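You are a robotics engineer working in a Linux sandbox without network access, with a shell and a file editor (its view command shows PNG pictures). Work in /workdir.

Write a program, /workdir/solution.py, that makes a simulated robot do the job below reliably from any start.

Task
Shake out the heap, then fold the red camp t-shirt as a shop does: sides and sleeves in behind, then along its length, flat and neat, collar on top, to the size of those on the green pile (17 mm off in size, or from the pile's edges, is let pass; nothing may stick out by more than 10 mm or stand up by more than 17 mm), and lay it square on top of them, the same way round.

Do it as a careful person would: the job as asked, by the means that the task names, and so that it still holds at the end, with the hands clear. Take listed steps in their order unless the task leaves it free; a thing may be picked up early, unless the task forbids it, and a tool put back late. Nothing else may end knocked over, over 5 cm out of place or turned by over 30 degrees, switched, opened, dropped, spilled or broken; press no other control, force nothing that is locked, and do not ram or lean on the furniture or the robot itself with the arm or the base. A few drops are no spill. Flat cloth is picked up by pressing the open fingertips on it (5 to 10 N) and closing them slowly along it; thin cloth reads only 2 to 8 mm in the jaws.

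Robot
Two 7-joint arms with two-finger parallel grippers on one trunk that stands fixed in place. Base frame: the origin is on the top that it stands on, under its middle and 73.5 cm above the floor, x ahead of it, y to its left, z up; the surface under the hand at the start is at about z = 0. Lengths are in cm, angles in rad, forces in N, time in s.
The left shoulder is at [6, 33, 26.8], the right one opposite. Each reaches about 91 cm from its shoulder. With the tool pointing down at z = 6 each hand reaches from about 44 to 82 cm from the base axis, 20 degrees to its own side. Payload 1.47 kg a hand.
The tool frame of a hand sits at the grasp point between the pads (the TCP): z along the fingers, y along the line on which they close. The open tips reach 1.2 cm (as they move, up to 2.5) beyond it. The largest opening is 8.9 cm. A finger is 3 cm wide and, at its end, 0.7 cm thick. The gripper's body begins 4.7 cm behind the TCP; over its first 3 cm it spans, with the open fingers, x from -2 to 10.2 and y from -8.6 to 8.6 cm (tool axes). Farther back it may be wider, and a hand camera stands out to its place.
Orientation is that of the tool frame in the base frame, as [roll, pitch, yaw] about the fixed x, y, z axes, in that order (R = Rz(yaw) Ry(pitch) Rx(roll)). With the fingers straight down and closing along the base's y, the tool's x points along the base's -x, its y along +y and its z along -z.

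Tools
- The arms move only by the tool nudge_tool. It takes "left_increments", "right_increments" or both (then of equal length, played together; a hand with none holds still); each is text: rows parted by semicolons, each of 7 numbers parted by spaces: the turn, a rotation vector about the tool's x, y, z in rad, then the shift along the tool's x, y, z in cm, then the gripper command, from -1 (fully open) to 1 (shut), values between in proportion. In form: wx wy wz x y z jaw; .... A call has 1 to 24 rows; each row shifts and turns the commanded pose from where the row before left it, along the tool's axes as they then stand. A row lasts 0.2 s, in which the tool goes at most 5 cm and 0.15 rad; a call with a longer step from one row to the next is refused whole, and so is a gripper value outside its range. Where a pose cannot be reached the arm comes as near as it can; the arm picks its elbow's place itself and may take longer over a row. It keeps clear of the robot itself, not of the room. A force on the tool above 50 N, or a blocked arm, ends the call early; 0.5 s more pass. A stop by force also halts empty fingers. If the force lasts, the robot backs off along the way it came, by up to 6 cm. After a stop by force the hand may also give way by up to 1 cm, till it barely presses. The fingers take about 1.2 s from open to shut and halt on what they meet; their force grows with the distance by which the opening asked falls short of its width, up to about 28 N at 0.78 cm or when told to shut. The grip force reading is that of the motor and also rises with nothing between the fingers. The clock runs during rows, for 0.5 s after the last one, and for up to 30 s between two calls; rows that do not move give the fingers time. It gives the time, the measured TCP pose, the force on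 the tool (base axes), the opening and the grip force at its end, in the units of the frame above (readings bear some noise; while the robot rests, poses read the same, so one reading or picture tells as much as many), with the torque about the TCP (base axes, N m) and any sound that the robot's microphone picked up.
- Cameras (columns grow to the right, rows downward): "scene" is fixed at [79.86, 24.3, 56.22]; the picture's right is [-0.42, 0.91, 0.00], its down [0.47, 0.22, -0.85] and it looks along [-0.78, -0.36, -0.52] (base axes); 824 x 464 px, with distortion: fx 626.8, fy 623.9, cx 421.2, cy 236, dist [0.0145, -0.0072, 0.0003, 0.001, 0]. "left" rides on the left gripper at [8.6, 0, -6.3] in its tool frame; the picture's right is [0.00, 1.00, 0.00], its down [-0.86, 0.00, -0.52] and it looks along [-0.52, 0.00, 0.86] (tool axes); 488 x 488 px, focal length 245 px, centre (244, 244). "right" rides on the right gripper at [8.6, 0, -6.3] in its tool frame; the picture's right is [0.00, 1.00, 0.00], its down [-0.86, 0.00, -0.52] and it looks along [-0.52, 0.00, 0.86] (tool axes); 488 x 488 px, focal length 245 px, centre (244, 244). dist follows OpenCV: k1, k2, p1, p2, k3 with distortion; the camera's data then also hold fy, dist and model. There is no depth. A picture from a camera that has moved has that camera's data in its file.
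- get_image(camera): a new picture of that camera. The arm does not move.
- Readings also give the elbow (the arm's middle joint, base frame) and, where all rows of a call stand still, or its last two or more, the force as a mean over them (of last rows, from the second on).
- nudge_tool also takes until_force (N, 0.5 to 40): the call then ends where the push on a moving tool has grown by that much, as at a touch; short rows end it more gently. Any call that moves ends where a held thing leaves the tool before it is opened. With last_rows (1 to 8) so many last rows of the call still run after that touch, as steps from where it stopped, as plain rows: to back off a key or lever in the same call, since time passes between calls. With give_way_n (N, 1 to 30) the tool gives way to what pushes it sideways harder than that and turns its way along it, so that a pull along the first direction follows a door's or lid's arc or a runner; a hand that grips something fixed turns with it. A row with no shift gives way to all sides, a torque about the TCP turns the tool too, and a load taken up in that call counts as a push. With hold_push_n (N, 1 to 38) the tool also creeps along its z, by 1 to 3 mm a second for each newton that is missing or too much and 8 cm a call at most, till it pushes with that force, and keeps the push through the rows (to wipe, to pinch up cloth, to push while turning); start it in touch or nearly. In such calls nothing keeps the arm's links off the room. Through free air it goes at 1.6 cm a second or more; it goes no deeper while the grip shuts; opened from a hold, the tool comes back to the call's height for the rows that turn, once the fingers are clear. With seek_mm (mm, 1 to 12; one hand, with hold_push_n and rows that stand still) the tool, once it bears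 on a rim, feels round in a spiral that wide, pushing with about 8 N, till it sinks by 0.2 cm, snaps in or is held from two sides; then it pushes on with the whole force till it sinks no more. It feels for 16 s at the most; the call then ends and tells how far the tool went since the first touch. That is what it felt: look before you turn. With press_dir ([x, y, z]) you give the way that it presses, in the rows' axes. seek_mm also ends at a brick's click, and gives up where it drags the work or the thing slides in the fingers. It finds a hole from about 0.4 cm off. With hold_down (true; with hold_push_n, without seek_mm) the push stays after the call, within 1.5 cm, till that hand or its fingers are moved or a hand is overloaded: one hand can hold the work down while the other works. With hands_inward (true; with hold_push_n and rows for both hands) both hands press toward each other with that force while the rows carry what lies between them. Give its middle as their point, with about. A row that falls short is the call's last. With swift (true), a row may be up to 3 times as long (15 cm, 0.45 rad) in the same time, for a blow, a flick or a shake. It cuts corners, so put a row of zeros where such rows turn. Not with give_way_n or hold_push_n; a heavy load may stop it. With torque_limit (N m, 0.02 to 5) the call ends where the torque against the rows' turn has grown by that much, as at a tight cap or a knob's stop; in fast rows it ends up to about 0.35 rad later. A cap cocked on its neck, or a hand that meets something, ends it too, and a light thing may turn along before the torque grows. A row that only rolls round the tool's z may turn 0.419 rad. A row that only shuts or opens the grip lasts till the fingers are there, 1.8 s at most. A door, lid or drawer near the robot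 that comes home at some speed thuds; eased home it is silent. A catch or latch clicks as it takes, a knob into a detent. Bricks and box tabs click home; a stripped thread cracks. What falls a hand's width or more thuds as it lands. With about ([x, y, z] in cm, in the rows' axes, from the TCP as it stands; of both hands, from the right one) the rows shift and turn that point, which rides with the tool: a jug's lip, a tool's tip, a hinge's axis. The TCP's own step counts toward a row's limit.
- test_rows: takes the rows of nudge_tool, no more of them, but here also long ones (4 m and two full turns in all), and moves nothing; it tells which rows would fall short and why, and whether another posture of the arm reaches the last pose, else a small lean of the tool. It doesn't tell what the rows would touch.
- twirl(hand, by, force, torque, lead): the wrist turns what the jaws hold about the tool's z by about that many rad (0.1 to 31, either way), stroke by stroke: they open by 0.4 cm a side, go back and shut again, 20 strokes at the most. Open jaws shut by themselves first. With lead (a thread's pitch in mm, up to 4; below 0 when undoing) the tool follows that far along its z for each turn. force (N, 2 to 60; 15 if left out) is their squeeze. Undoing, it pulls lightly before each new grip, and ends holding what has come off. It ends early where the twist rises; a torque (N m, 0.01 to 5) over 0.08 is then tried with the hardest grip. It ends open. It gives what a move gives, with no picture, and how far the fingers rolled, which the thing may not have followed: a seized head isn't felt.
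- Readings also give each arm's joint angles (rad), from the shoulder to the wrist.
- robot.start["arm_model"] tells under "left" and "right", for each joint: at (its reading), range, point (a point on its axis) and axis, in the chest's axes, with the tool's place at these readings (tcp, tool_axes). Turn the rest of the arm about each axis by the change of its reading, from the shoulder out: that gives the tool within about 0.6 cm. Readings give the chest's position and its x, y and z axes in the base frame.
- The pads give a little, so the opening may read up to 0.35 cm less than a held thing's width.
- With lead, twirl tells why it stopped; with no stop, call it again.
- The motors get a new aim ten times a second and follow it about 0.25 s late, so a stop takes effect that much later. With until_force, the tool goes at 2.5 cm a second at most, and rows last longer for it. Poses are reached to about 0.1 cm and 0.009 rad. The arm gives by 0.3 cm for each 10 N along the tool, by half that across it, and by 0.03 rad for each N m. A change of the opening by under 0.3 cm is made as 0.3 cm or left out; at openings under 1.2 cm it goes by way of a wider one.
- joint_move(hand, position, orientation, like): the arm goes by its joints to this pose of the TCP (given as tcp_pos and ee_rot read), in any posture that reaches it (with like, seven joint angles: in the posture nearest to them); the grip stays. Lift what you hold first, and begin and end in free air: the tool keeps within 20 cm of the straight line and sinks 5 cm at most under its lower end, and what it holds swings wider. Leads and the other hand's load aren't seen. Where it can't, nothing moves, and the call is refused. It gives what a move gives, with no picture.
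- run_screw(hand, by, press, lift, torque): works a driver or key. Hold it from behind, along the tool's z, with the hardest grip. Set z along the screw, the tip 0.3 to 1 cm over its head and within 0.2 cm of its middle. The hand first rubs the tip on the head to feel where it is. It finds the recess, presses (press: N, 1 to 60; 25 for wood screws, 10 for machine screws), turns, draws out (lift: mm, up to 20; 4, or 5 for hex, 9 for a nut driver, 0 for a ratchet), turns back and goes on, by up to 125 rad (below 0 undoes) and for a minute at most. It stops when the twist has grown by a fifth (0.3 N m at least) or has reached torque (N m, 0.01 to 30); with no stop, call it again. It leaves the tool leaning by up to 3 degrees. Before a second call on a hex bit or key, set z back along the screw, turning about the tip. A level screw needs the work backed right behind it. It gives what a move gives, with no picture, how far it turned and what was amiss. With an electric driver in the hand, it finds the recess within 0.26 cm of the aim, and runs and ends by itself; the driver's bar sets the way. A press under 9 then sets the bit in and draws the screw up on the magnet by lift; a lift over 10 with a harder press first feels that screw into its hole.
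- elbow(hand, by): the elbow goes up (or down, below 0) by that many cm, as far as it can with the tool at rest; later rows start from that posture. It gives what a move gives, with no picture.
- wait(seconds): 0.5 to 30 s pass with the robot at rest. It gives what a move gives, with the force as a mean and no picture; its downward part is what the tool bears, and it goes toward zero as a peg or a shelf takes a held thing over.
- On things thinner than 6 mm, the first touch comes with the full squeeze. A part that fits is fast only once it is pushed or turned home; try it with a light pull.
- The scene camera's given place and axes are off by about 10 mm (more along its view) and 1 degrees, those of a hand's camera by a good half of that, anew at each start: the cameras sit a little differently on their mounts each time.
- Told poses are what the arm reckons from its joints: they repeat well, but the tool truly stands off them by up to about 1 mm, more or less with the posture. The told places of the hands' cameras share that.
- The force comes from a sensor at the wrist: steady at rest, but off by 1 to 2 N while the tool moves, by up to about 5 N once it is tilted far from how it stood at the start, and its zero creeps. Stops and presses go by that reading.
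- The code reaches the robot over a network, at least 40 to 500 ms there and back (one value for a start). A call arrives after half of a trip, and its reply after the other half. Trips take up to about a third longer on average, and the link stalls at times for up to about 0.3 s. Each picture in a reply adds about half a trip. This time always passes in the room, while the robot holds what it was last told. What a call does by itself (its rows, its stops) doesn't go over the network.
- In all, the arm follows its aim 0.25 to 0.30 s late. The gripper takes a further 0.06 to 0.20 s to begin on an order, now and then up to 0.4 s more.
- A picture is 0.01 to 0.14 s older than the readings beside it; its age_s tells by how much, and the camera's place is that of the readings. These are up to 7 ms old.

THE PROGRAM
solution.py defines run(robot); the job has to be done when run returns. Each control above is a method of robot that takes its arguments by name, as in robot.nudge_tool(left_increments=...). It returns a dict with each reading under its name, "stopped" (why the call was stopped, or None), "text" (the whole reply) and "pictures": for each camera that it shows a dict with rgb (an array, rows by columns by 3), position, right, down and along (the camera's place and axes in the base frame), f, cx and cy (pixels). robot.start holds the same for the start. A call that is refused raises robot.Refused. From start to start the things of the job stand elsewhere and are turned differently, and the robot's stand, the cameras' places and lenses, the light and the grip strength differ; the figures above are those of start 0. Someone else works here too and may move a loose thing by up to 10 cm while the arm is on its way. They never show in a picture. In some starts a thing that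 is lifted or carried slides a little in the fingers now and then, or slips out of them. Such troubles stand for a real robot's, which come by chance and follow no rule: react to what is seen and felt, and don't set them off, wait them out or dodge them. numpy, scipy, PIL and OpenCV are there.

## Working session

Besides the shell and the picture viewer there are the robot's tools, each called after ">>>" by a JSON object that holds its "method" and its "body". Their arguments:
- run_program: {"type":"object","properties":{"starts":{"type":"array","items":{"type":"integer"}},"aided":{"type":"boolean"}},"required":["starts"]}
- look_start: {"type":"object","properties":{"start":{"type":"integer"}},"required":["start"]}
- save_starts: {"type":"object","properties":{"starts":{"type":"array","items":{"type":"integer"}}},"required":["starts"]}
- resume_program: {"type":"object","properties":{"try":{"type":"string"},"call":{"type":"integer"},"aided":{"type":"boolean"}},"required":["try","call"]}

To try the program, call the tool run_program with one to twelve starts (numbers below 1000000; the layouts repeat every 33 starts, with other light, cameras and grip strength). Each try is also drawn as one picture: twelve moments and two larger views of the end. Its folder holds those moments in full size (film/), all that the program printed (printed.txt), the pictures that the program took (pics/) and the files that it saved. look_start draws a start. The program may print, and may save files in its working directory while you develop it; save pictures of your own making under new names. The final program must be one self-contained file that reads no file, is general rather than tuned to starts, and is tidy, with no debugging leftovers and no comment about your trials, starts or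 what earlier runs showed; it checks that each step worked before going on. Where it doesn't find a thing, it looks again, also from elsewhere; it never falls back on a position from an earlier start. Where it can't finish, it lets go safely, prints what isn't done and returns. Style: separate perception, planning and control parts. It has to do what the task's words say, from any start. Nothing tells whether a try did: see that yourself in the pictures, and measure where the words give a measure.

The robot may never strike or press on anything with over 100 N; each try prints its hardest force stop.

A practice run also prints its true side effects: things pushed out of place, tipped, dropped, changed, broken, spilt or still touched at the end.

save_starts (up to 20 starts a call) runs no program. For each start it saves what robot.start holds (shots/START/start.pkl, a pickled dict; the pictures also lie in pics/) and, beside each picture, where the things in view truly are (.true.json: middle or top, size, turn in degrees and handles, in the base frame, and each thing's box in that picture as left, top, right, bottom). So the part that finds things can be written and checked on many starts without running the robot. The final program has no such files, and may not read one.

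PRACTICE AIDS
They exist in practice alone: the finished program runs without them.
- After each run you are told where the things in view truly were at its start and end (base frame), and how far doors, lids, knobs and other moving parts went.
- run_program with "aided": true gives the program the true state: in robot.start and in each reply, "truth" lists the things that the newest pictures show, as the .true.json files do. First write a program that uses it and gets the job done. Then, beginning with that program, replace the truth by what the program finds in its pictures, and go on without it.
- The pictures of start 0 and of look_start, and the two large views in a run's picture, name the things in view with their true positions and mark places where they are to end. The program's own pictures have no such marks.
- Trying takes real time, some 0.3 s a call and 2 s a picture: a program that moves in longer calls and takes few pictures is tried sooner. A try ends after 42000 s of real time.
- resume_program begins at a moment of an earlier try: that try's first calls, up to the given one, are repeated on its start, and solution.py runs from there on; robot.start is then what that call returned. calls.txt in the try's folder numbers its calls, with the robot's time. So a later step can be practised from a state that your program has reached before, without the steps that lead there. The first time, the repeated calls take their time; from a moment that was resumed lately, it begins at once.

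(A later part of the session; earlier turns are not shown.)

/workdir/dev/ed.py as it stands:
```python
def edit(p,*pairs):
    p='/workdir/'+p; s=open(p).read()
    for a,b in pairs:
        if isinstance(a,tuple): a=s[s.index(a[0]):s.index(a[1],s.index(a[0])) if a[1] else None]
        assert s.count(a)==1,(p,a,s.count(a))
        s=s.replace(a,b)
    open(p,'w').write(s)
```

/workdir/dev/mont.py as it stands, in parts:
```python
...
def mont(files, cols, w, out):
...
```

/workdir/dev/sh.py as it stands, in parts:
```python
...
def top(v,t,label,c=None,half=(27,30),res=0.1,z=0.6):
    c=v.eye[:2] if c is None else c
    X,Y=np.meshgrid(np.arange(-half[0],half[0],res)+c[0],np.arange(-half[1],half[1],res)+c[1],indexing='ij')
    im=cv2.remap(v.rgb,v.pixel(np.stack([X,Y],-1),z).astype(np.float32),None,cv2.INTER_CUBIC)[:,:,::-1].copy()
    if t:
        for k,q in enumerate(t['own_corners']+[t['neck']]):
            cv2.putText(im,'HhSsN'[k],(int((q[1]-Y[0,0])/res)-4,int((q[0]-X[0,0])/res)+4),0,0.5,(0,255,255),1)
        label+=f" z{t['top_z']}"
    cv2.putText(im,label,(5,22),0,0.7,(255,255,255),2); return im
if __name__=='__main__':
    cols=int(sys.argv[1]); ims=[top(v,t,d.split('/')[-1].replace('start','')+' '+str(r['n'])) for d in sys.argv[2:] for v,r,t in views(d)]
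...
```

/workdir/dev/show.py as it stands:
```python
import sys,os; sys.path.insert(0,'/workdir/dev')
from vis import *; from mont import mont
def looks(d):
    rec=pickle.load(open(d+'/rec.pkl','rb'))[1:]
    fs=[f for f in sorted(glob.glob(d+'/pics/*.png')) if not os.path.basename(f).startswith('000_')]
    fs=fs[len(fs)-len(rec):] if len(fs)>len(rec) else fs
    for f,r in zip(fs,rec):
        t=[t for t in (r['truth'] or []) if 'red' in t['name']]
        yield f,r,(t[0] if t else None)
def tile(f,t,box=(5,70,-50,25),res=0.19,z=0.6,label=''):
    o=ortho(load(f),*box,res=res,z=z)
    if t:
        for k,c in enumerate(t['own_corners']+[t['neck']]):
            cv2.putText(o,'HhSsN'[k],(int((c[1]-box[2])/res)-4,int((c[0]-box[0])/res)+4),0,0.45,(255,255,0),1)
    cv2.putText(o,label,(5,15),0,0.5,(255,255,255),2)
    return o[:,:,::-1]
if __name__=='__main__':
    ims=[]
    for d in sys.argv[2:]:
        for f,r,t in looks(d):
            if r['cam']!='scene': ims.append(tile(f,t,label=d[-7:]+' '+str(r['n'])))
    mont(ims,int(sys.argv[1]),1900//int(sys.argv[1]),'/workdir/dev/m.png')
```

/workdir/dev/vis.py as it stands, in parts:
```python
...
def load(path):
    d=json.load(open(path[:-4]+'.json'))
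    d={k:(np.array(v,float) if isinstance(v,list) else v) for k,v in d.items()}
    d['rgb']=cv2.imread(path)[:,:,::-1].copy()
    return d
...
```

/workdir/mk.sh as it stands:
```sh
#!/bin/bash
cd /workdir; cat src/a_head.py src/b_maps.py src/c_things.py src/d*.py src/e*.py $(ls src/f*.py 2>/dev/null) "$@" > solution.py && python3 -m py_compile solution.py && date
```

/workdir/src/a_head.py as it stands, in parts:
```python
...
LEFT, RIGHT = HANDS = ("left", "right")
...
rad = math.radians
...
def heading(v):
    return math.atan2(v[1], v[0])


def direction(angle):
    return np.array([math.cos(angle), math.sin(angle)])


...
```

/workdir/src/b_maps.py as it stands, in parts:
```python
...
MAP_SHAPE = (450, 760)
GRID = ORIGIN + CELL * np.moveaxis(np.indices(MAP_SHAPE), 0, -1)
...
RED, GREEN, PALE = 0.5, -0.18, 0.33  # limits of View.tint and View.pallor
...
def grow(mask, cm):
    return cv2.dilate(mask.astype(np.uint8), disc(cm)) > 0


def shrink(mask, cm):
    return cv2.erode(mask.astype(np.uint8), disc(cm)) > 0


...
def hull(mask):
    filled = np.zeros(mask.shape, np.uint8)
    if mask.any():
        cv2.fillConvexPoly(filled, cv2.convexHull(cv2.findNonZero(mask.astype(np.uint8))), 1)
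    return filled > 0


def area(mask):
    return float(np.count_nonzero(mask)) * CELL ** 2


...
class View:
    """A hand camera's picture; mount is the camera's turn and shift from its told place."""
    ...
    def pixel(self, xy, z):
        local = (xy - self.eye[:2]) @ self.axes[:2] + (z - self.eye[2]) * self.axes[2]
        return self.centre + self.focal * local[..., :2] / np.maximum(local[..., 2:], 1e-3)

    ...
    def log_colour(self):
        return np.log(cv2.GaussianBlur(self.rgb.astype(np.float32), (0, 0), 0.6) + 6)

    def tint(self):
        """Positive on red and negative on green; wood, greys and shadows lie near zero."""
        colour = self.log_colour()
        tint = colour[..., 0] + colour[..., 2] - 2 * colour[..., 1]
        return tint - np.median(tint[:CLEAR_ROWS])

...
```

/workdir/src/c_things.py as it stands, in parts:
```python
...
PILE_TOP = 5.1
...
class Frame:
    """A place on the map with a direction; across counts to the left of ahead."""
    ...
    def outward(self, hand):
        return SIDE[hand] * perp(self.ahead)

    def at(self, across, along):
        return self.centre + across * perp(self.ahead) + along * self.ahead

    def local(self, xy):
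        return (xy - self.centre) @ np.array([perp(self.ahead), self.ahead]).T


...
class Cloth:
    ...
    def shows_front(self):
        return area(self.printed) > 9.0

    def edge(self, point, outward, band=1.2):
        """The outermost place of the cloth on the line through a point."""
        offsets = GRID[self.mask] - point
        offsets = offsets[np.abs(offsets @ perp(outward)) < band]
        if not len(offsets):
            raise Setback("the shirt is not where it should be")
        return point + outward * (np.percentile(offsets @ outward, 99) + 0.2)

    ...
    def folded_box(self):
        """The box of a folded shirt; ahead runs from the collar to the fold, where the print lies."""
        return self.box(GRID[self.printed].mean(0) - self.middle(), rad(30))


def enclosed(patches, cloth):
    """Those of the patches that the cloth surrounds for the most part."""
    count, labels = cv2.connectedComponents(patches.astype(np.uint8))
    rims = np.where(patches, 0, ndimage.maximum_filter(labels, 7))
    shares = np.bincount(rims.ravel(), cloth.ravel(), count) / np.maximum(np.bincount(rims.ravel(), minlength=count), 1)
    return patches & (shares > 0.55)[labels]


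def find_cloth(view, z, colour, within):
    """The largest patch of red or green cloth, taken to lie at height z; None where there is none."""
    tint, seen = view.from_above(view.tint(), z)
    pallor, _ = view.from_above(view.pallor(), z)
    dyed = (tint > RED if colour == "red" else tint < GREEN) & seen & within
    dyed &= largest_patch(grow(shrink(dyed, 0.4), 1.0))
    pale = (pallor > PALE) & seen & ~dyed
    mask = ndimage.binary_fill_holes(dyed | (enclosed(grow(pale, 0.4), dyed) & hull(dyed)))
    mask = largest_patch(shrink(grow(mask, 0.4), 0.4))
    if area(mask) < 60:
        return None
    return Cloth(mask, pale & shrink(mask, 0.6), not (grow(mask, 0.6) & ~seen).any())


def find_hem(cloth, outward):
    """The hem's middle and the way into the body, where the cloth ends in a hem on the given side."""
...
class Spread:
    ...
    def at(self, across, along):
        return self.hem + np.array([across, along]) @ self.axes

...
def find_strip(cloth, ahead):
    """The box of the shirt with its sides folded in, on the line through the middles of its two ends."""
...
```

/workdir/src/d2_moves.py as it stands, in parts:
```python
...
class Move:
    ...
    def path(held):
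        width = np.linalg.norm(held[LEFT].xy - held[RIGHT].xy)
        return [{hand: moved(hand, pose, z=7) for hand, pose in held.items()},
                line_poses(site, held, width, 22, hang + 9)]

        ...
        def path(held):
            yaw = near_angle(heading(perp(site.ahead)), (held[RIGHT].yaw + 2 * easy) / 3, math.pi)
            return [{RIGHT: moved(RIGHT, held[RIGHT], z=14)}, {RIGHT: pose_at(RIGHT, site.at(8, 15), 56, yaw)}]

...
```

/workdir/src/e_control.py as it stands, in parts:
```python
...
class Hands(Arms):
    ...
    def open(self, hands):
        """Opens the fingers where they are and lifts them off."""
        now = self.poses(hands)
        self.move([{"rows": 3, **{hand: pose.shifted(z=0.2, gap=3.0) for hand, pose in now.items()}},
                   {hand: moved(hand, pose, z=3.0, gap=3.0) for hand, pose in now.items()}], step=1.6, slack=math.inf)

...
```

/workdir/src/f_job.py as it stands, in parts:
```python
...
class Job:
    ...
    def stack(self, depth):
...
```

View /workdir/dev/m.png

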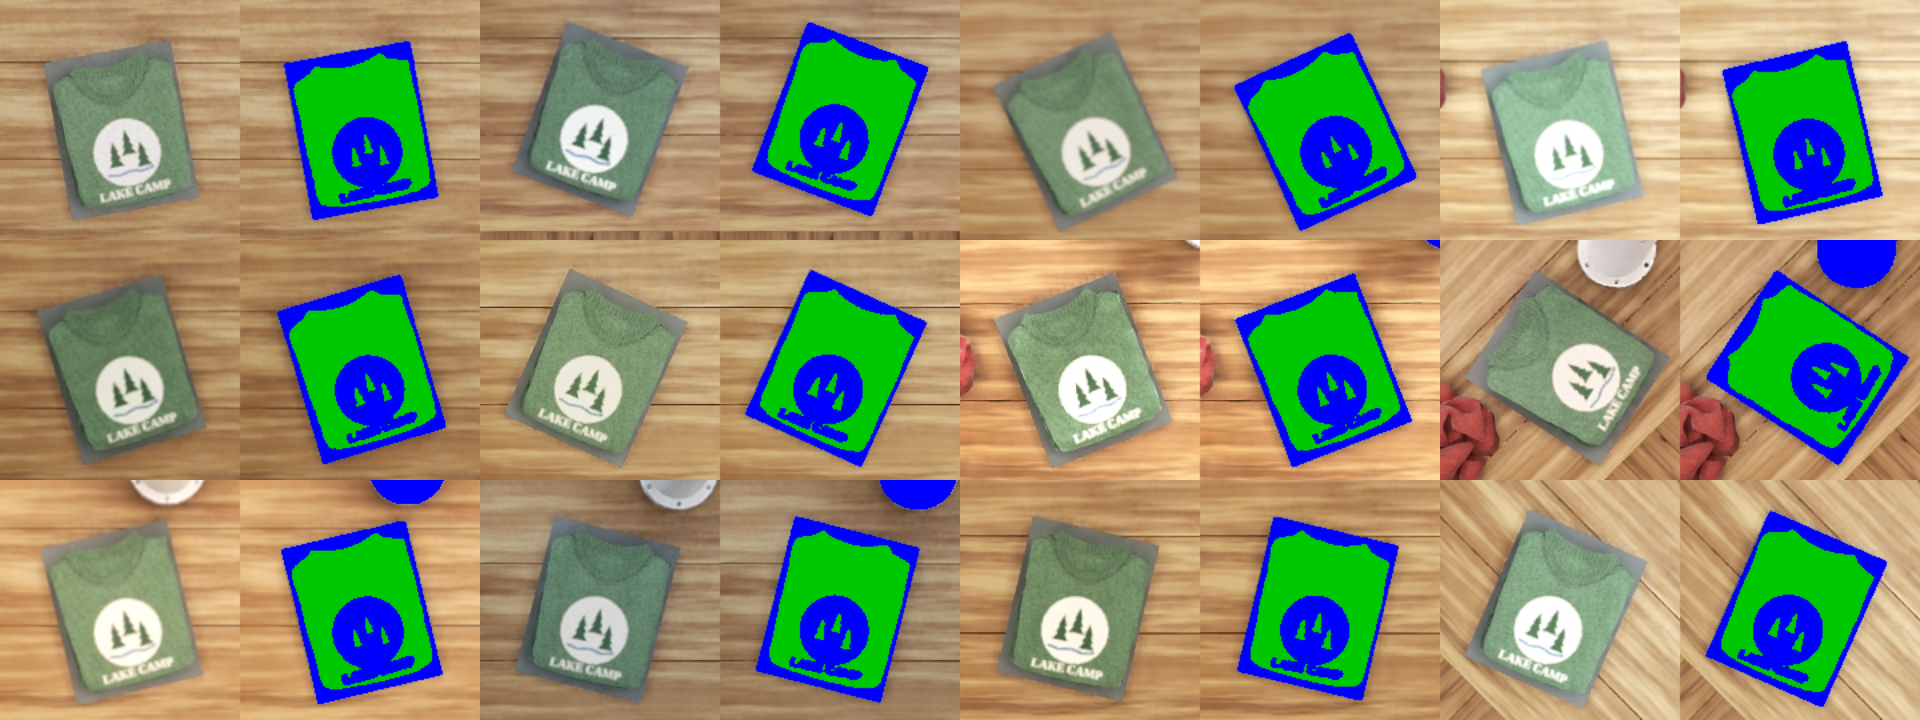

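```bash
cd /workdir && python3 - <<'EOF'
import sys; sys.path.insert(0,'dev')
from ed import edit
edit('src/c_things.py',
(("def enclosed","def find_cloth"),'''def emblems(pale, dyed):
    """The broad pale patches that the dyed cloth surrounds for the most part."""
    patches = grow(shrink(pale, 0.6), 1.0)
    count, labels = cv2.connectedComponents(patches.astype(np.uint8))
    rims = np.where(ndimage.binary_fill_holes(pale & patches) | patches, 0, ndimage.maximum_filter(labels, 7))
    shares = np.bincount(rims.ravel(), dyed.ravel(), count) / np.maximum(np.bincount(rims.ravel(), minlength=count), 1)
    return patches & (shares > 0.5)[labels]


'''),
("dyed | (enclosed(grow(pale, 0.4), dyed) & hull(dyed)))","dyed | (grow(pale, 0.4) & grow(emblems(pale, dyed), 4.0) & hull(dyed)))"))
EOF
cat > dev/reg.py <<'EOF'
"regression of the pile's and the packet's detection on saved pictures"
import sys; sys.path.insert(0,'/workdir/dev')
from sh import *
E=[]
for d in sorted(sum((glob.glob('/workdir/runs/'+p) for p in sys.argv[1:]),[])):
    rec=pickle.load(open(d+'/rec.pkl','rb')); N=rec[0]['notes']; T=np.unpackbits(N['table']).reshape(MAP_SHAPE)>0; out=[]
    for k,(f,r,t) in enumerate([x for x in looks(d) if 'seek' in x[1]['tag']]):
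        v=View(r['cam'],load(f),N['mounts'][r['cam']])
        g=[q for q in r['truth'] or [] if 'green' in q['name'] and q['centre'][2]>3]
        if k<2 and abs(v.eye[2]-50)<1.5 and g:
            c=find_cloth(v,PILE_TOP-0.6,'green',grow(T,6))
            if area(c.printed)<25: out.append(f"NO PRINT {area(c.mask):.0f}"); continue
            b=c.folded_box(); e=b.local(np.array(g[0]['centre'][:2])); dy=np.degrees(heading(b.ahead))+90-g[0]['yaw']
            out.append(f"pile a{area(c.mask):.0f} p{area(c.printed):.0f} {b.width:.1f}x{b.length:.1f} e{np.round(e,1)} {dy:.1f}")
        elif v.eye[2]<48.5 and t and t['lies_open']<0.36:
            c=find_cloth(v,v.eye[2]-40.5,'red',grow(T,6))
            b=c.folded_box() if c.shows_front() else None
            out.append(f"packet#{r['n']} a{area(c.mask):.0f} p{area(c.printed):.0f} "+(f"{b.width:.1f}x{b.length:.1f}" if b else "NO PRINT"))
    print(d.split('/')[-1],*out,sep=' | ')
EOF
python3 dev/reg.py '031_*' '028_*'; cat > /tmp/b.py <<'EOF'
import sys; sys.path.insert(0,'/workdir/dev')
from sh import *
for l,h,pic,t,T,M,A,F in pickle.load(open('/tmp/items.pkl','rb')):
    T=np.unpackbits(T).reshape(MAP_SHAPE)>0; v=View(h,pic,M[h]); c=find_cloth(v,0.6,'red',grow(T,6))
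    hems=[s for s in (1,-1) if find_hem(c,s*A['ahead'])]
    if hems or area(c.printed)>2: print(l[4:],f"p{area(c.printed):.0f}",hems,end=' | ')
EOF
python3 /tmp/b.py
```

```text
028_start0 | pile a363 p107 17.7x21.2 e[ 0.  -0.5] -0.7
028_start1 | pile a369 p102 17.9x21.4 e[ 0.1 -0.5] -2.0 | packet#110 a422 p75 21.2x21.2
028_start14 | pile a372 p98 18.0x21.4 e[ 0.1 -0.6] -0.8 | packet#111 a416 p74 20.0x21.4
028_start18 | pile a365 p103 17.7x21.3 e[ 0.2 -0.3] -1.1
028_start20 | pile a365 p104 17.7x21.3 e[ 0.4 -0.5] -1.3 | packet#115 a397 p81 19.4x21.0 | packet#128 a387 p86 19.1x21.0
028_start25 | pile a369 p103 17.8x21.4 e[ 0.1 -0.4] -0.9
028_start29 | pile a366 p104 17.8x21.3 e[ 0.  -0.5] -0.7
028_start3 | pile a366 p102 17.7x21.2 e[ 0.2 -0.6] -1.1
028_start4 | pile a365 p106 17.8x21.2 e[ 0.1 -0.6] -1.4
028_start6 | pile a370 p101 17.9x21.4 e[ 0.2 -0.3] -1.3
028_start8 | pile a348 p107 17.4x20.6 e[ 0.1 -0.5] -1.2
028_start9 | pile a371 p99 17.9x21.4 e[ 0.  -0.4] -1.2
031_start34 | pile a363 p104 17.8x21.1 e[ 0.2 -0.5] -1.3 | pile a363 p104 17.7x21.1 e[ 0.2 -0.5] -0.4
031_start35 | pile a367 p100 17.8x21.3 e[ 0.2 -0.6] -0.7 | packet#152 a425 p89 18.7x24.2 | packet#168 a385 p90 19.2x23.2
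031_start36 | pile a368 p109 17.8x21.2 e[ 0.2 -0.4] -0.6 | pile a367 p108 17.8x21.1 e[ 0.1 -0.4] -0.9
031_start38 | pile a362 p108 17.7x21.1 e[ 0.1 -0.2] -0.1 | pile a365 p108 17.8x21.1 e[ 0.2 -0.2] 0.7
031_start40 | pile a368 p103 17.9x21.3 e[ 0.1 -0.4] -1.0 | pile a368 p103 17.8x21.3 e[ 0.1 -0.5] 0.2
031_start43 | pile a363 p103 17.7x21.1 e[ 0.2 -0.2] -0.2 | pile a364 p103 17.7x21.2 e[ 0.2 -0.3] -0.9
031_start45 | pile a366 p103 17.8x21.3 e[-0.1 -0.6] -0.4 | pile a367 p102 17.7x21.3 e[-0.  -0.6] -0.0
031_start47 | pile a368 p104 17.9x21.3 e[ 0.2 -0.5] -1.2 | pile a371 p101 17.9x21.5 e[ 0.3 -0.5] -0.3
031_start51 | pile a363 p109 17.6x21.2 e[ 0.1 -0.4] -0.8 | pile a364 p108 17.7x21.3 e[ 0.1 -0.3] -1.1
031_start58 | pile a370 p102 17.9x21.4 e[ 0.  -0.6] -1.0 | pile a371 p101 17.9x21.5 e[ 0.  -0.6] -0.7 | packet#216 a456 p78 24.0x21.2
031_start62 | pile a367 p101 17.8x21.2 e[ 0.3 -0.6] -0.5 | pile a367 p101 17.8x21.3 e[ 0.3 -0.6] -0.3
031_start64 | pile a365 p104 17.8x21.2 e[ 0.4 -0.4] -0.1 | pile a365 p105 17.7x21.2 e[ 0.4 -0.4] -0.5
0#50 p0 [1] | 0#64 p0 [-1] | 0#74 p0 [-1] | 0#108 p35 [] | 1#63 p0 [1] | 1#76 p0 [-1] | 1#113 p77 [] | 14#65 p0 [1] | 14#78 p0 [-1] | 14#125 p109 [] | 14#136 p27 [] | 18#77 p80 [] | 18#116 p0 [1] | 18#129 p0 [-1] | 20#50 p71 [1] | 20#64 p0 [-1] | 20#74 p0 [-1] | 25#28 p3 [] | 25#59 p20 [] | 25#80 p15 [] | 29#63 p0 [1] | 29#76 p0 [-1] | 29#100 p24 [] | 3#64 p0 [1] | 3#77 p0 [-1] | 3#87 p0 [-1] | 3#96 p0 [-1] | 3#105 p0 [-1] | 6#63 p84 [1] | 6#115 p79 [] | 8#50 p48 [] | 9#27 p2 [] | 9#99 p93 [1] | 9#123 p87 [] | 
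```

```bash
cd /workdir && python3 dev/sv.py 6 031_35:40 031_58:80; grep -v -E 'swing|\] test' runs/031_start58/log.txt | sed -n '/fold_side/,$p' | cut -c1-250 | head -60
```

```text
[160] fold_side/take t=368.3 real=2558 | l [38.1,-29.4,3.0] F[0.2,-0.1,-0.2] g3.69 e37 j0.0,1.0 | r [12.2,-17.8,3.1] F[0.4,1.1,1.6] g3.29 e40 j-1.3,2.1 
[161] fold_side/take t=371.2 real=2585 | l [38.4,-28.0,2.8] F[0.3,-1.6,5.2] g0.44 e38 j0.0,0.9 | r [12.4,-16.4,2.8] F[-0.1,-0.6,7.2] g0.15 e41 j-1.4,2.1 
[162] fold_side/carry t=375.0 real=2623 | l [42.1,-3.8,4.0] F[0.0,-0.5,0.4] g0.44 e52 j0.1,0.3 | r [13.8,-6.7,3.6] F[0.6,1.4,1.7] g0.15 e44 j-1.7,2.2 
[166] fold_side/release t=378.1 real=2647 | l [42.6,-0.6,7.0] F[-0.2,-0.5,0.1] g2.03 e54 j0.1,0.2 | r [14.1,-4.7,6.6] F[0.9,1.1,1.8] g1.99 e39 j-1.6,2.3 
[167] look/travel t=379.5 real=2649 | l [42.5,-0.6,18.3] F[0.0,-0.2,0.0] g2.03 e56 j0.1,0.3 | r [14.1,-4.7,18.2] F[0.8,1.6,1.7] g1.99 e42 j-1.3,2.3 
[170] look right seek/look [[[11.6, -6.8, 2.5], [15.9, 11.9, 1.1], [48.0, 11.5, 2.0], [43.9, -3.2, 2.6]], [52.5, -7.3, 0.2], 0.69, 3.2]
## the first side: 1.3 cm off
[174] fold_side/take t=396.7 real=2681 | l [47.5,13.6,3.1] F[-0.2,0.0,0.6] g3.72 e53 j0.0,0.3 | r [18.4,11.6,3.7] F[-1.0,-2.2,12.0] g3.69 e53 j0.0,1.5 
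[175] fold_side/take t=399.5 real=2710 | l [47.4,12.1,3.0] F[0.6,1.4,5.4] g0.51 e53 j0.0,0.3 | r [18.1,10.1,3.7] F[0.2,2.0,3.7] g3.04 e54 j0.0,1.5 
[176] fold_side/carry t=403.8 real=2752 | l [42.7,-11.7,3.8] F[0.0,0.2,0.2] g0.47 e45 j0.1,0.9 | r [16.3,0.2,3.7] F[1.4,-1.0,-1.3] g3.04 e54 j-1.3,2.1 
[179] fold_side/release t=406.7 real=2776 | l [42.2,-14.9,6.9] F[0.2,0.0,-0.2] g1.99 e44 j0.1,0.9 | r [15.6,-3.0,6.6] F[1.2,-0.9,-1.2] g3.04 e55 j-1.9,2.4 
[180] look/travel t=408.1 real=2779 | l [42.1,-14.9,18.4] F[0.2,0.2,-0.5] g1.99 e47 j0.1,0.9 | r [15.6,-3.0,18.2] F[1.6,-1.0,-1.8] g3.04 e42 j-2.1,3.1 
[183] look right seek/look [[[11.7, -6.7, 2.5], [15.5, 8.9, 2.2], [43.4, -12.6, 2.0], [43.6, -5.2, 2.3]], [52.6, -7.4, 0.2], 0.54, 3.4]
## the width: 4.1 cm off
[185] look right fold_length/scan [[[11.7, -6.7, 2.5], [15.5, 8.9, 2.2], [43.4, -12.6, 2.0], [43.6, -5.2, 2.3]], [52.6, -7.4, 0.2], 0.54, 3.4]
[187] look right fold_length/scan [[[11.7, -6.7, 2.5], [15.5, 8.9, 2.2], [43.4, -12.6, 2.0], [43.6, -5.2, 2.3]], [52.6, -7.4, 0.2], 0.54, 3.4]
[189] look right fold_length/scan [[[11.7, -6.7, 2.5], [15.5, 8.9, 2.2], [43.4, -12.6, 2.0], [43.6, -5.2, 2.3]], [52.6, -7.4, 0.2], 0.54, 3.4]
[191] look right seek/look [[[11.7, -6.7, 2.5], [15.5, 8.9, 2.2], [43.4, -12.6, 2.0], [43.6, -5.2, 2.3]], [52.6, -7.4, 0.2], 0.54, 3.4]
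## the width: 4.0 cm off
[196] fold_length/take t=435.8 real=2811 | l [52.4,-3.4,3.7] F[0.3,-0.1,-0.3] g4.48 e47 j0.0,2.0 | r [49.7,-15.9,3.7] F[0.7,0.4,0.3] g4.52 e53 j-0.0,2.2 
[197] fold_length/take t=438.7 real=2839 | l [50.5,-3.0,3.0] F[1.3,-0.8,5.6] g0.36 e48 j0.0,2.0 | r [47.8,-15.3,3.0] F[1.5,0.7,4.7] g0.32 e53 j-0.0,2.2 
[198] fold_length/carry t=442.7 real=2887 | l [40.8,-0.8,19.6] F[0.2,-0.3,-0.4] g0.36 e56 j0.0,2.2 | r [37.9,-13.1,19.8] F[0.9,0.5,0.2] g0.32 e56 j0.1,2.4 
[199] fold_length/carry t=446.5 real=2928 | l [18.9,4.4,4.4] F[0.1,0.0,0.6] g0.36 e56 j0.5,2.8 | r [15.9,-8.0,4.3] F[0.3,0.3,0.6] g0.32 e55 j0.9,3.0 
[202] fold_length/release t=449.7 real=2957 | l [13.9,5.5,7.4] F[0.3,0.0,-0.1] g2.03 e56 j0.4,2.7 | r [11.0,-6.8,7.3] F[0.6,0.6,-0.1] g1.96 e51 j1.1,2.9 
[203] scan/travel t=451.1 real=2958 | l [14.0,5.5,18.4] F[0.4,-0.2,-0.2] g2.03 e52 j0.3,2.6 | r [11.1,-6.8,18.5] F[0.6,0.4,0.0] g1.96 e47 j0.8,2.8 
[206] look right stack/scan [[[19.0, -7.1, 0.8], [22.9, 10.2, 0.8], [23.7, -8.3, 1.7], [24.7, 0.2, 0.9]], [15.1, 1.0, 0.6], 0.33, 4.2]
[208] look right stack/scan [[[19.0, -7.1, 0.8], [22.9, 10.2, 0.8], [23.7, -8.3, 1.7], [24.7, 0.2, 0.9]], [15.1, 1.0, 0.6], 0.33, 4.2]
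[210] look right stack/scan [[[19.0, -7.1, 0.8], [22.9, 10.2, 0.8], [23.7, -8.3, 1.7], [24.7, 0.2, 0.9]], [15.1, 1.0, 0.6], 0.33, 4.2]
[213] look left seek/look [[[19.0, -7.1, 0.8], [22.9, 10.2, 0.8], [23.7, -8.3, 1.7], [24.7, 0.2, 0.9]], [15.1, 1.0, 0.6], 0.33, 4.2]
[216] look right seek/look [[[19.0, -7.1, 0.8], [22.9, 10.2, 0.8], [23.7, -8.3, 1.7], [24.7, 0.2, 0.9]], [15.1, 1.0, 0.6], 0.33, 4.2]
## the size: 3.2 cm off
[220] stack/take t=482.1 real=2988 | l [22.1,9.3,7.8] F[-0.4,-0.7,3.1] g4.28 e55 j0.4,-0.1 | r [17.6,-13.6,11.2] F[0.5,-0.3,-0.4] g4.24 e46 j0.4,0.7  right hand out of reach, approached as far as the arm can: row 3 (row 3: the arm would meet the robo
## Starting again: the left hand did not reach its place
[221] put_down/travel t=483.5 real=2990 | l [22.1,9.5,18.2] F[-0.7,-0.4,0.1] g4.24 e50 j0.3,0.2 | r [17.6,-13.6,18.4] F[0.6,0.2,-0.3] g4.24 e43 j0.3,0.8 
## CAP
```

View /workdir/dev/m.png

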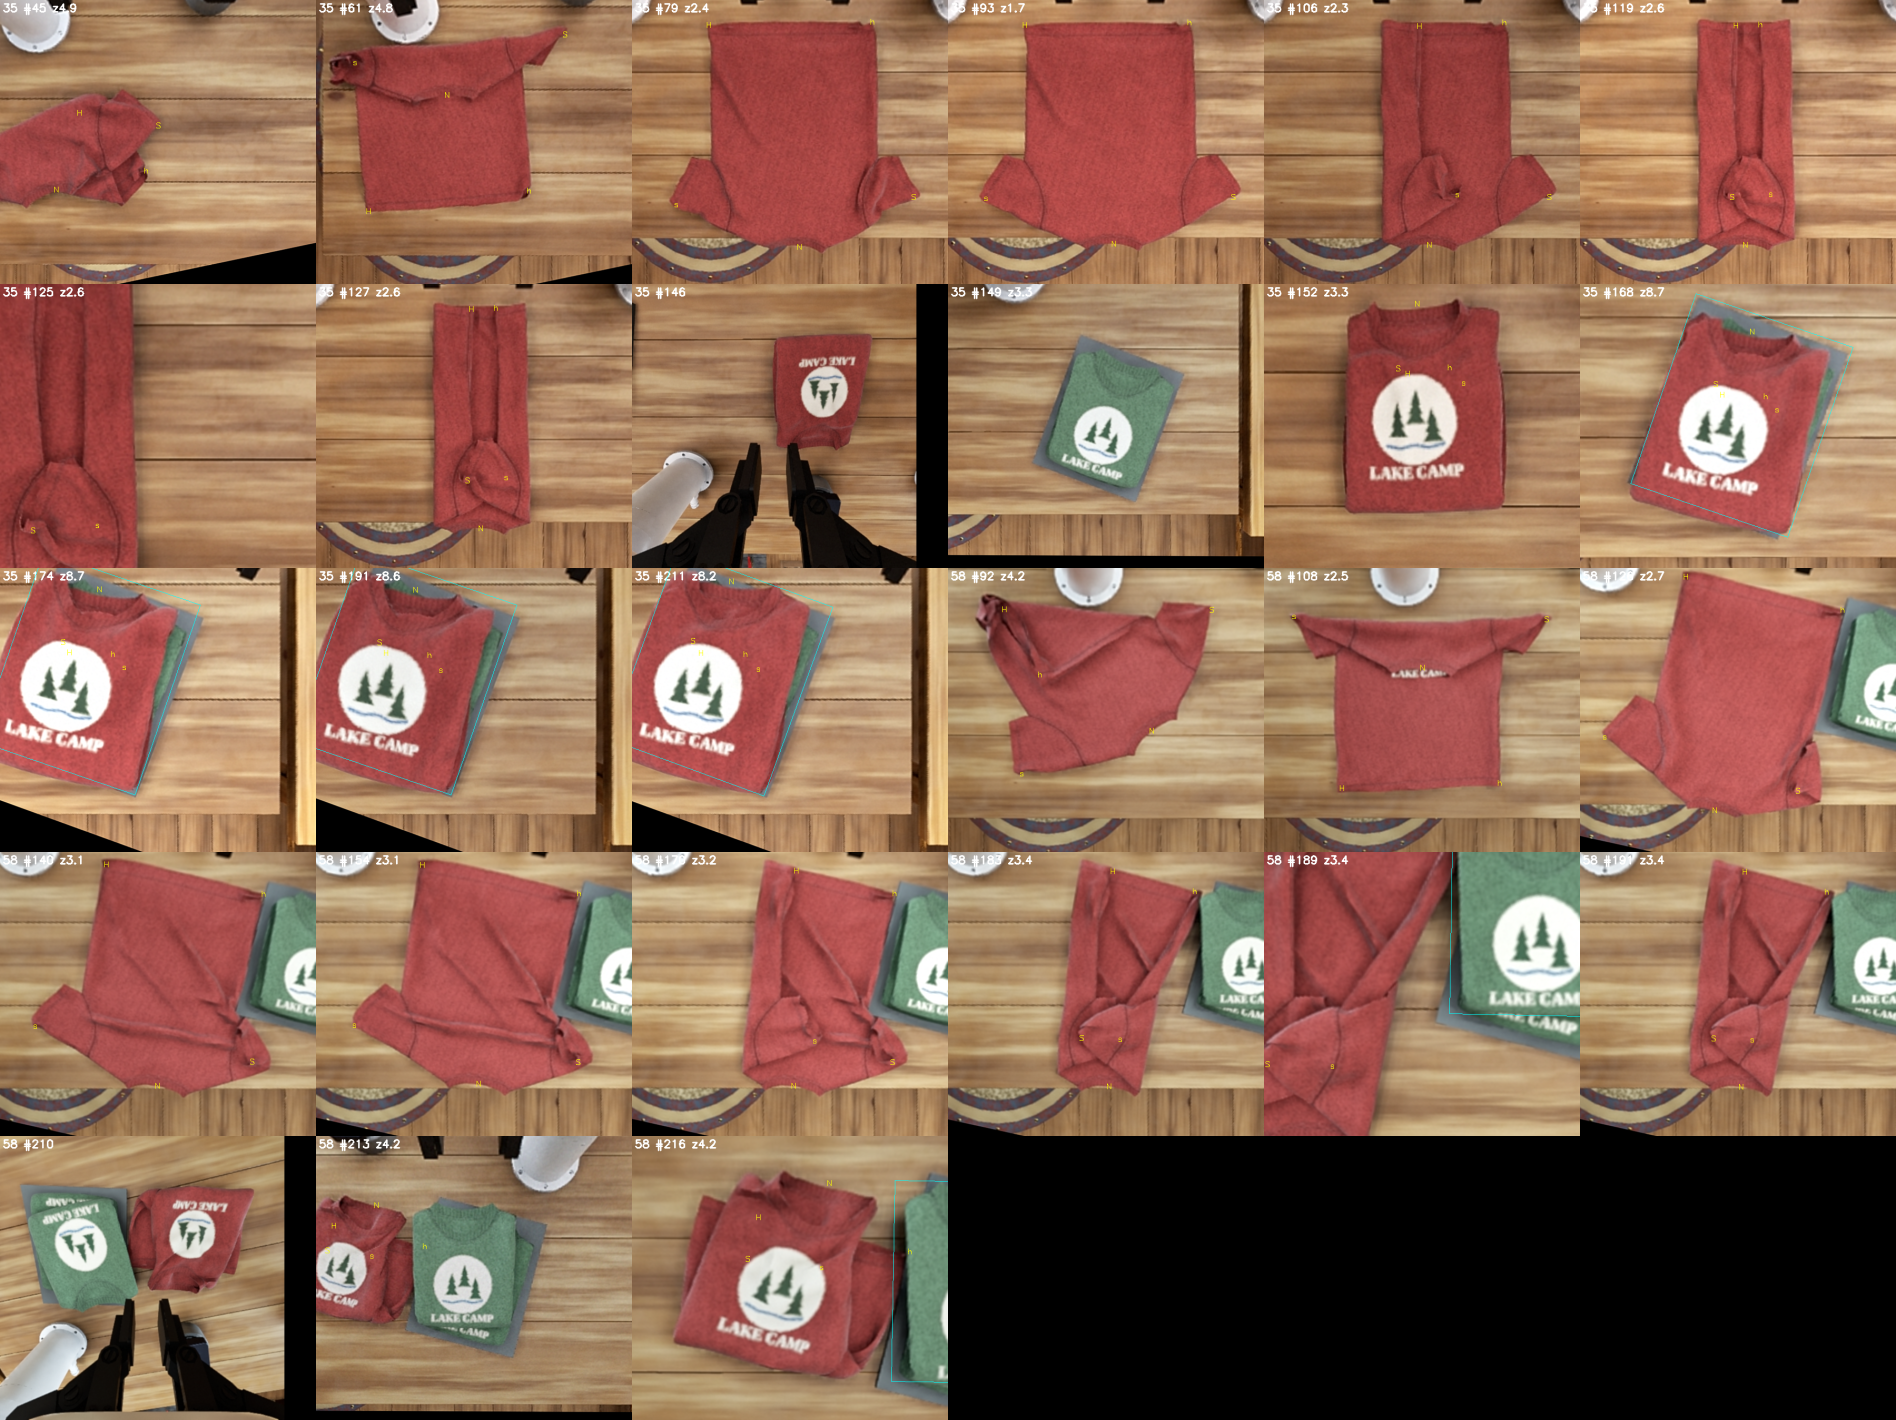

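```bash
cd /workdir && cat > dev/hm.py <<'EOF'
"stereo height maps of scans: hm.py run ..."
import sys; sys.path.insert(0,'/workdir/dev')
from sh import *
def heights(vs,c,half,zs,res=0.12):
    X,Y=np.meshgrid(np.arange(-half[0],half[0],res)+c[0],np.arange(-half[1],half[1],res)+c[1],indexing='ij'); P=np.stack([X,Y],-1)
    G=[cv2.GaussianBlur(v.log_colour()[...,0]+0.5*v.log_colour()[...,1],(0,0),0.5) for v in vs]; G=[g-cv2.GaussianBlur(g,(0,0),3) for g in G]
    B=lambda a: cv2.GaussianBlur(a,(0,0),0.55/res); S=[]
    for z in zs:
        W=[cv2.remap(g,v.pixel(P,z).astype(np.float32),None,cv2.INTER_LINEAR) for g,v in zip(G,vs)]; W=[w/np.sqrt(cv2.GaussianBlur(w*w,(0,0),0.3/res)+1e-5) for w in W]
        S.append(B(W[0]*W[1]+W[0]*W[2]+W[1]*W[2])/3)
    S=np.array(S); H=zs[S.argmax(0)]; return P,H,S.max(0)
def scans(d):
    rec=pickle.load(open(d+'/rec.pkl','rb')); M=rec[0]['notes']['mounts']; L=[x for x in looks(d) if 'scan' in x[1]['tag']]
    for i in range(0,len(L)-2,3): yield [View(r['cam'],load(f),M[r['cam']]) for f,r,t in L[i:i+3]],L[i][1],L[i][2]
if __name__=='__main__':
    ims=[]
    for a in sys.argv[2:]:
        d='/workdir/runs/'+a.replace('_','_start')
        for vs,r,t in scans(d):
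            base=5.1 if t['top_z']>6.5 else 0; strip=t['lies_open']>0.45
            if strip and os.environ.get('NOSTRIP'): continue
            c=np.array(t['centre'][:2]); half=(23,23) if strip else (15,15)
            P,H,Q=heights(vs,c,half,base+np.arange(-0.4,4.8,0.1),0.16 if strip else 0.1)
            px=vs[0].pixel(P,base+2).astype(np.float32); rgb=cv2.remap(vs[0].rgb,px,None,cv2.INTER_CUBIC)[:,:,::-1].copy()
            m=ndimage.binary_fill_holes(cv2.remap(vs[0].tint(),px,None,cv2.INTER_LINEAR)>RED); m=cv2.erode(m.astype(np.uint8),np.ones((9,9)))>0
            col=cv2.applyColorMap(np.clip((H-base)/4.0*255,0,255).astype(np.uint8),cv2.COLORMAP_TURBO); col[~m]//=4
            q=np.percentile(H[m]-base,[10,50,90,99]); lab=f"{a}#{r['n']} top {t['top_z']-base:.1f}"; print(lab,q.round(1))
            im=cv2.resize(np.hstack([rgb,col]),(600,300)); cv2.putText(im,lab+f" med {q[1]:.1f}",(4,18),0,0.6,(255,255,255),2); ims.append(im)
    mont(ims,int(sys.argv[1]),600,'/workdir/dev/m.png')
EOF
python3 dev/hm.py 3 031_35 031_58; cat > dev/geo.py <<'EOF'
"fold geometry: strip before the length fold, packet, place on the pile"
import sys,re; sys.path.insert(0,'/workdir/dev')
from sh import *
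for d in sorted(sum((glob.glob('/workdir/runs/'+p) for p in sys.argv[1:]),[])):
    rec=pickle.load(open(d+'/rec.pkl','rb')); N=rec[0]['notes']; T=np.unpackbits(N['table']).reshape(MAP_SHAPE)>0; out=[]; last=None
    for f,r,t in [x for x in looks(d) if 'seek' in x[1]['tag']]:
        v=View(r['cam'],load(f),N['mounts'][r['cam']])
        if not t or (t['own_corners'],v.eye[2]>54)==last: continue
        if v.eye[2]>54 and 0.5<t['lies_open']<0.6:
            c=find_cloth(v,0.8,'red',grow(T,6))
            if not c.whole or c.shows_front(): continue
            b=find_strip(c,N['folding']['ahead'])
            if b.width>25: continue
            w=[np.linalg.norm(c.edge(b.at(0,a),b.outward(LEFT))-c.edge(b.at(0,a),b.outward(RIGHT))) for a in (-17,-5,5,13)]
            out.append(f"strip#{r['n']} z{t['top_z']} L{b.length:.1f} w{np.round(w,1)} neck{b.local(np.array(t['neck'][:2])).round(1)}")
        elif v.eye[2]<48.5 and t['lies_open']<0.36:
            c=find_cloth(v,v.eye[2]-40.5,'red',grow(T,6))
            if not c.shows_front(): continue
            b=c.folded_box(); s=f"packet#{r['n']} z{t['top_z']} {b.width:.1f}x{b.length:.1f}"
            g=[q for q in r['truth'] or [] if 'green' in q['name'] and q['centre'][2]>3]
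            if t['top_z']>6.5 and g:
                G=Frame(np.array(g[0]['centre'][:2]),direction(rad(g[0]['yaw']-90))); q=G.local(GRID[c.mask])
                s+=f" off{G.local(b.centre).round(1)} {np.degrees(heading(b.ahead)-heading(G.ahead)):.0f}deg edges R{q[:,0].min()+9.45:.1f} L{q[:,0].max()-9.45:.1f} collar{q[:,1].min()+11.45:.1f} fold{q[:,1].max()-11.45:.1f}"
            out.append(s)
        else: continue
        last=(t['own_corners'],v.eye[2]>54)
    if out: print(d.split('/')[-1],*out,sep='\n    ')
EOF
python3 dev/geo.py '028_*' '031_start35'; grep -E 'stack|fold_length' runs/031_start35/log.txt | grep -v look | cut -c1-230
```

```text
031_35#121 top 2.6 [0.7 1.5 2.1 2.6]
031_35#142 top 3.3 [1.3 2.4 3.  3.3]
031_35#170 top 3.6 [2.  2.8 3.3 3.6]
031_35#187 top 3.5 [1.5 2.4 3.1 3.4]
031_35#207 top 3.1 [1.2 2.  2.6 3. ]
031_58#185 top 3.4 [0.4 1.5 2.8 4. ]
031_58#206 top 4.2 [1.3 2.7 3.7 4.6]
028_start1
    strip#96 z3.3 L42.5 w[18.4 20.  20.2 19.6] neck[-0.3 21.2]
    packet#110 z4.7 21.2x21.2
028_start14
    strip#98 z2.7 L42.6 w[20.  19.3 18.8 19.1] neck[-0.3 21.1]
    packet#111 z3.9 20.0x21.4
028_start20
    strip#93 z2.6 L39.4 w[17.8 19.1 19.2 19.7] neck[-1.3 19.9]
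    strip#102 z2.4 L42.3 w[18.4 19.3 19.3 19.7] neck[-1.2 21. ]
    packet#115 z4.1 19.4x21.0
    packet#128 z9.0 19.1x21.0 off[-1.1  0.9] 3deg edges R-1.4 L-0.3 collar1.3 fold0.0
031_start35
    strip#119 z2.6 L42.3 w[17.6 17.8 17.8 18.2] neck[-0.3 21.2]
    packet#152 z3.3 18.7x24.2
    packet#168 z8.7 19.2x23.2 off[-0.1  1.6] -4deg edges R-0.2 L-0.3 collar1.0 fold1.6
[132] fold_length/take t=283.8 real=1675 | l [52.1,8.7,3.7] F[0.0,0.1,0.1] g4.52 e51 j-0.0,2.1 | r [52.7,-5.9,3.7] F[0.1,-0.1,0.4] g4.47 e50 j0.0,2.1 
[133] fold_length/take t=286.7 real=1703 | l [50.3,8.6,3.0] F[1.7,-0.7,5.4] g0.47 e51 j-0.0,2.1 | r [50.7,-5.8,3.0] F[1.3,0.5,4.8] g0.6 e51 j0.0,2.1 
[134] fold_length/carry t=290.8 real=1755 | l [41.4,8.5,19.3] F[0.0,-0.5,-0.2] g0.47 e56 j0.0,2.2 | r [41.9,-6.0,19.7] F[0.4,0.6,0.4] g0.44 e56 j0.0,2.2 
[135] fold_length/carry t=294.6 real=1801 | l [19.4,8.2,4.3] F[-0.4,-0.5,1.9] g0.47 e56 j0.5,2.8 | r [19.6,-6.2,4.4] F[0.2,0.9,1.8] g0.44 e56 j0.6,2.9 
[138] fold_length/release t=298.0 real=1841 | l [14.4,8.2,7.2] F[0.0,0.0,0.1] g2.03 e55 j0.5,2.9 | r [14.5,-6.3,7.4] F[0.2,0.2,0.1] g2.0 e56 j0.5,2.9 
[156] stack/take t=331.7 real=1873 | l [21.7,10.2,4.1] F[0.2,0.1,0.0] g4.32 e56 j0.6,-0.3 | r [20.4,-7.8,4.1] F[-0.2,-0.1,0.4] g4.29 e56 j0.5,-0.1 
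[157] stack/take t=334.7 real=1903 | l [21.5,7.8,3.2] F[0.0,1.5,3.5] g0.57 e56 j0.6,-0.3 | r [20.6,-5.5,3.3] F[0.3,-1.4,3.7] g0.39 e56 j0.5,-0.2 
[158] stack/carry t=337.9 real=1944 | l [34.8,6.8,28.7] F[0.3,0.1,-0.7] g0.47 e55 j0.4,0.2 | r [34.1,-6.4,28.7] F[0.2,-0.2,0.1] g0.36 e55 j0.3,0.4 
[160] stack/carry t=343.1 real=2008 | l [47.6,52.6,24.7] F[0.3,0.2,-0.3] g0.47 e55 j-0.3,-1.0 | r [42.6,39.7,24.4] F[0.2,-0.1,-0.2] g0.36 e41 j0.3,1.6 
[161] stack/carry t=346.7 real=2057 | l [32.5,58.0,8.7] F[0.2,0.5,1.6] g0.47 e55 j-0.5,-1.3 | r [28.0,45.1,8.6] F[0.7,-0.3,0.6] g0.36 e35 j0.2,1.8 
[164] stack/release t=350.0 real=2094 | l [34.3,62.7,13.7] F[0.3,0.2,0.0] g2.03 e55 j-0.5,-1.4 | r [26.4,40.3,13.5] F[0.2,-0.1,0.0] g2.03 e43 j0.3,1.9 
```

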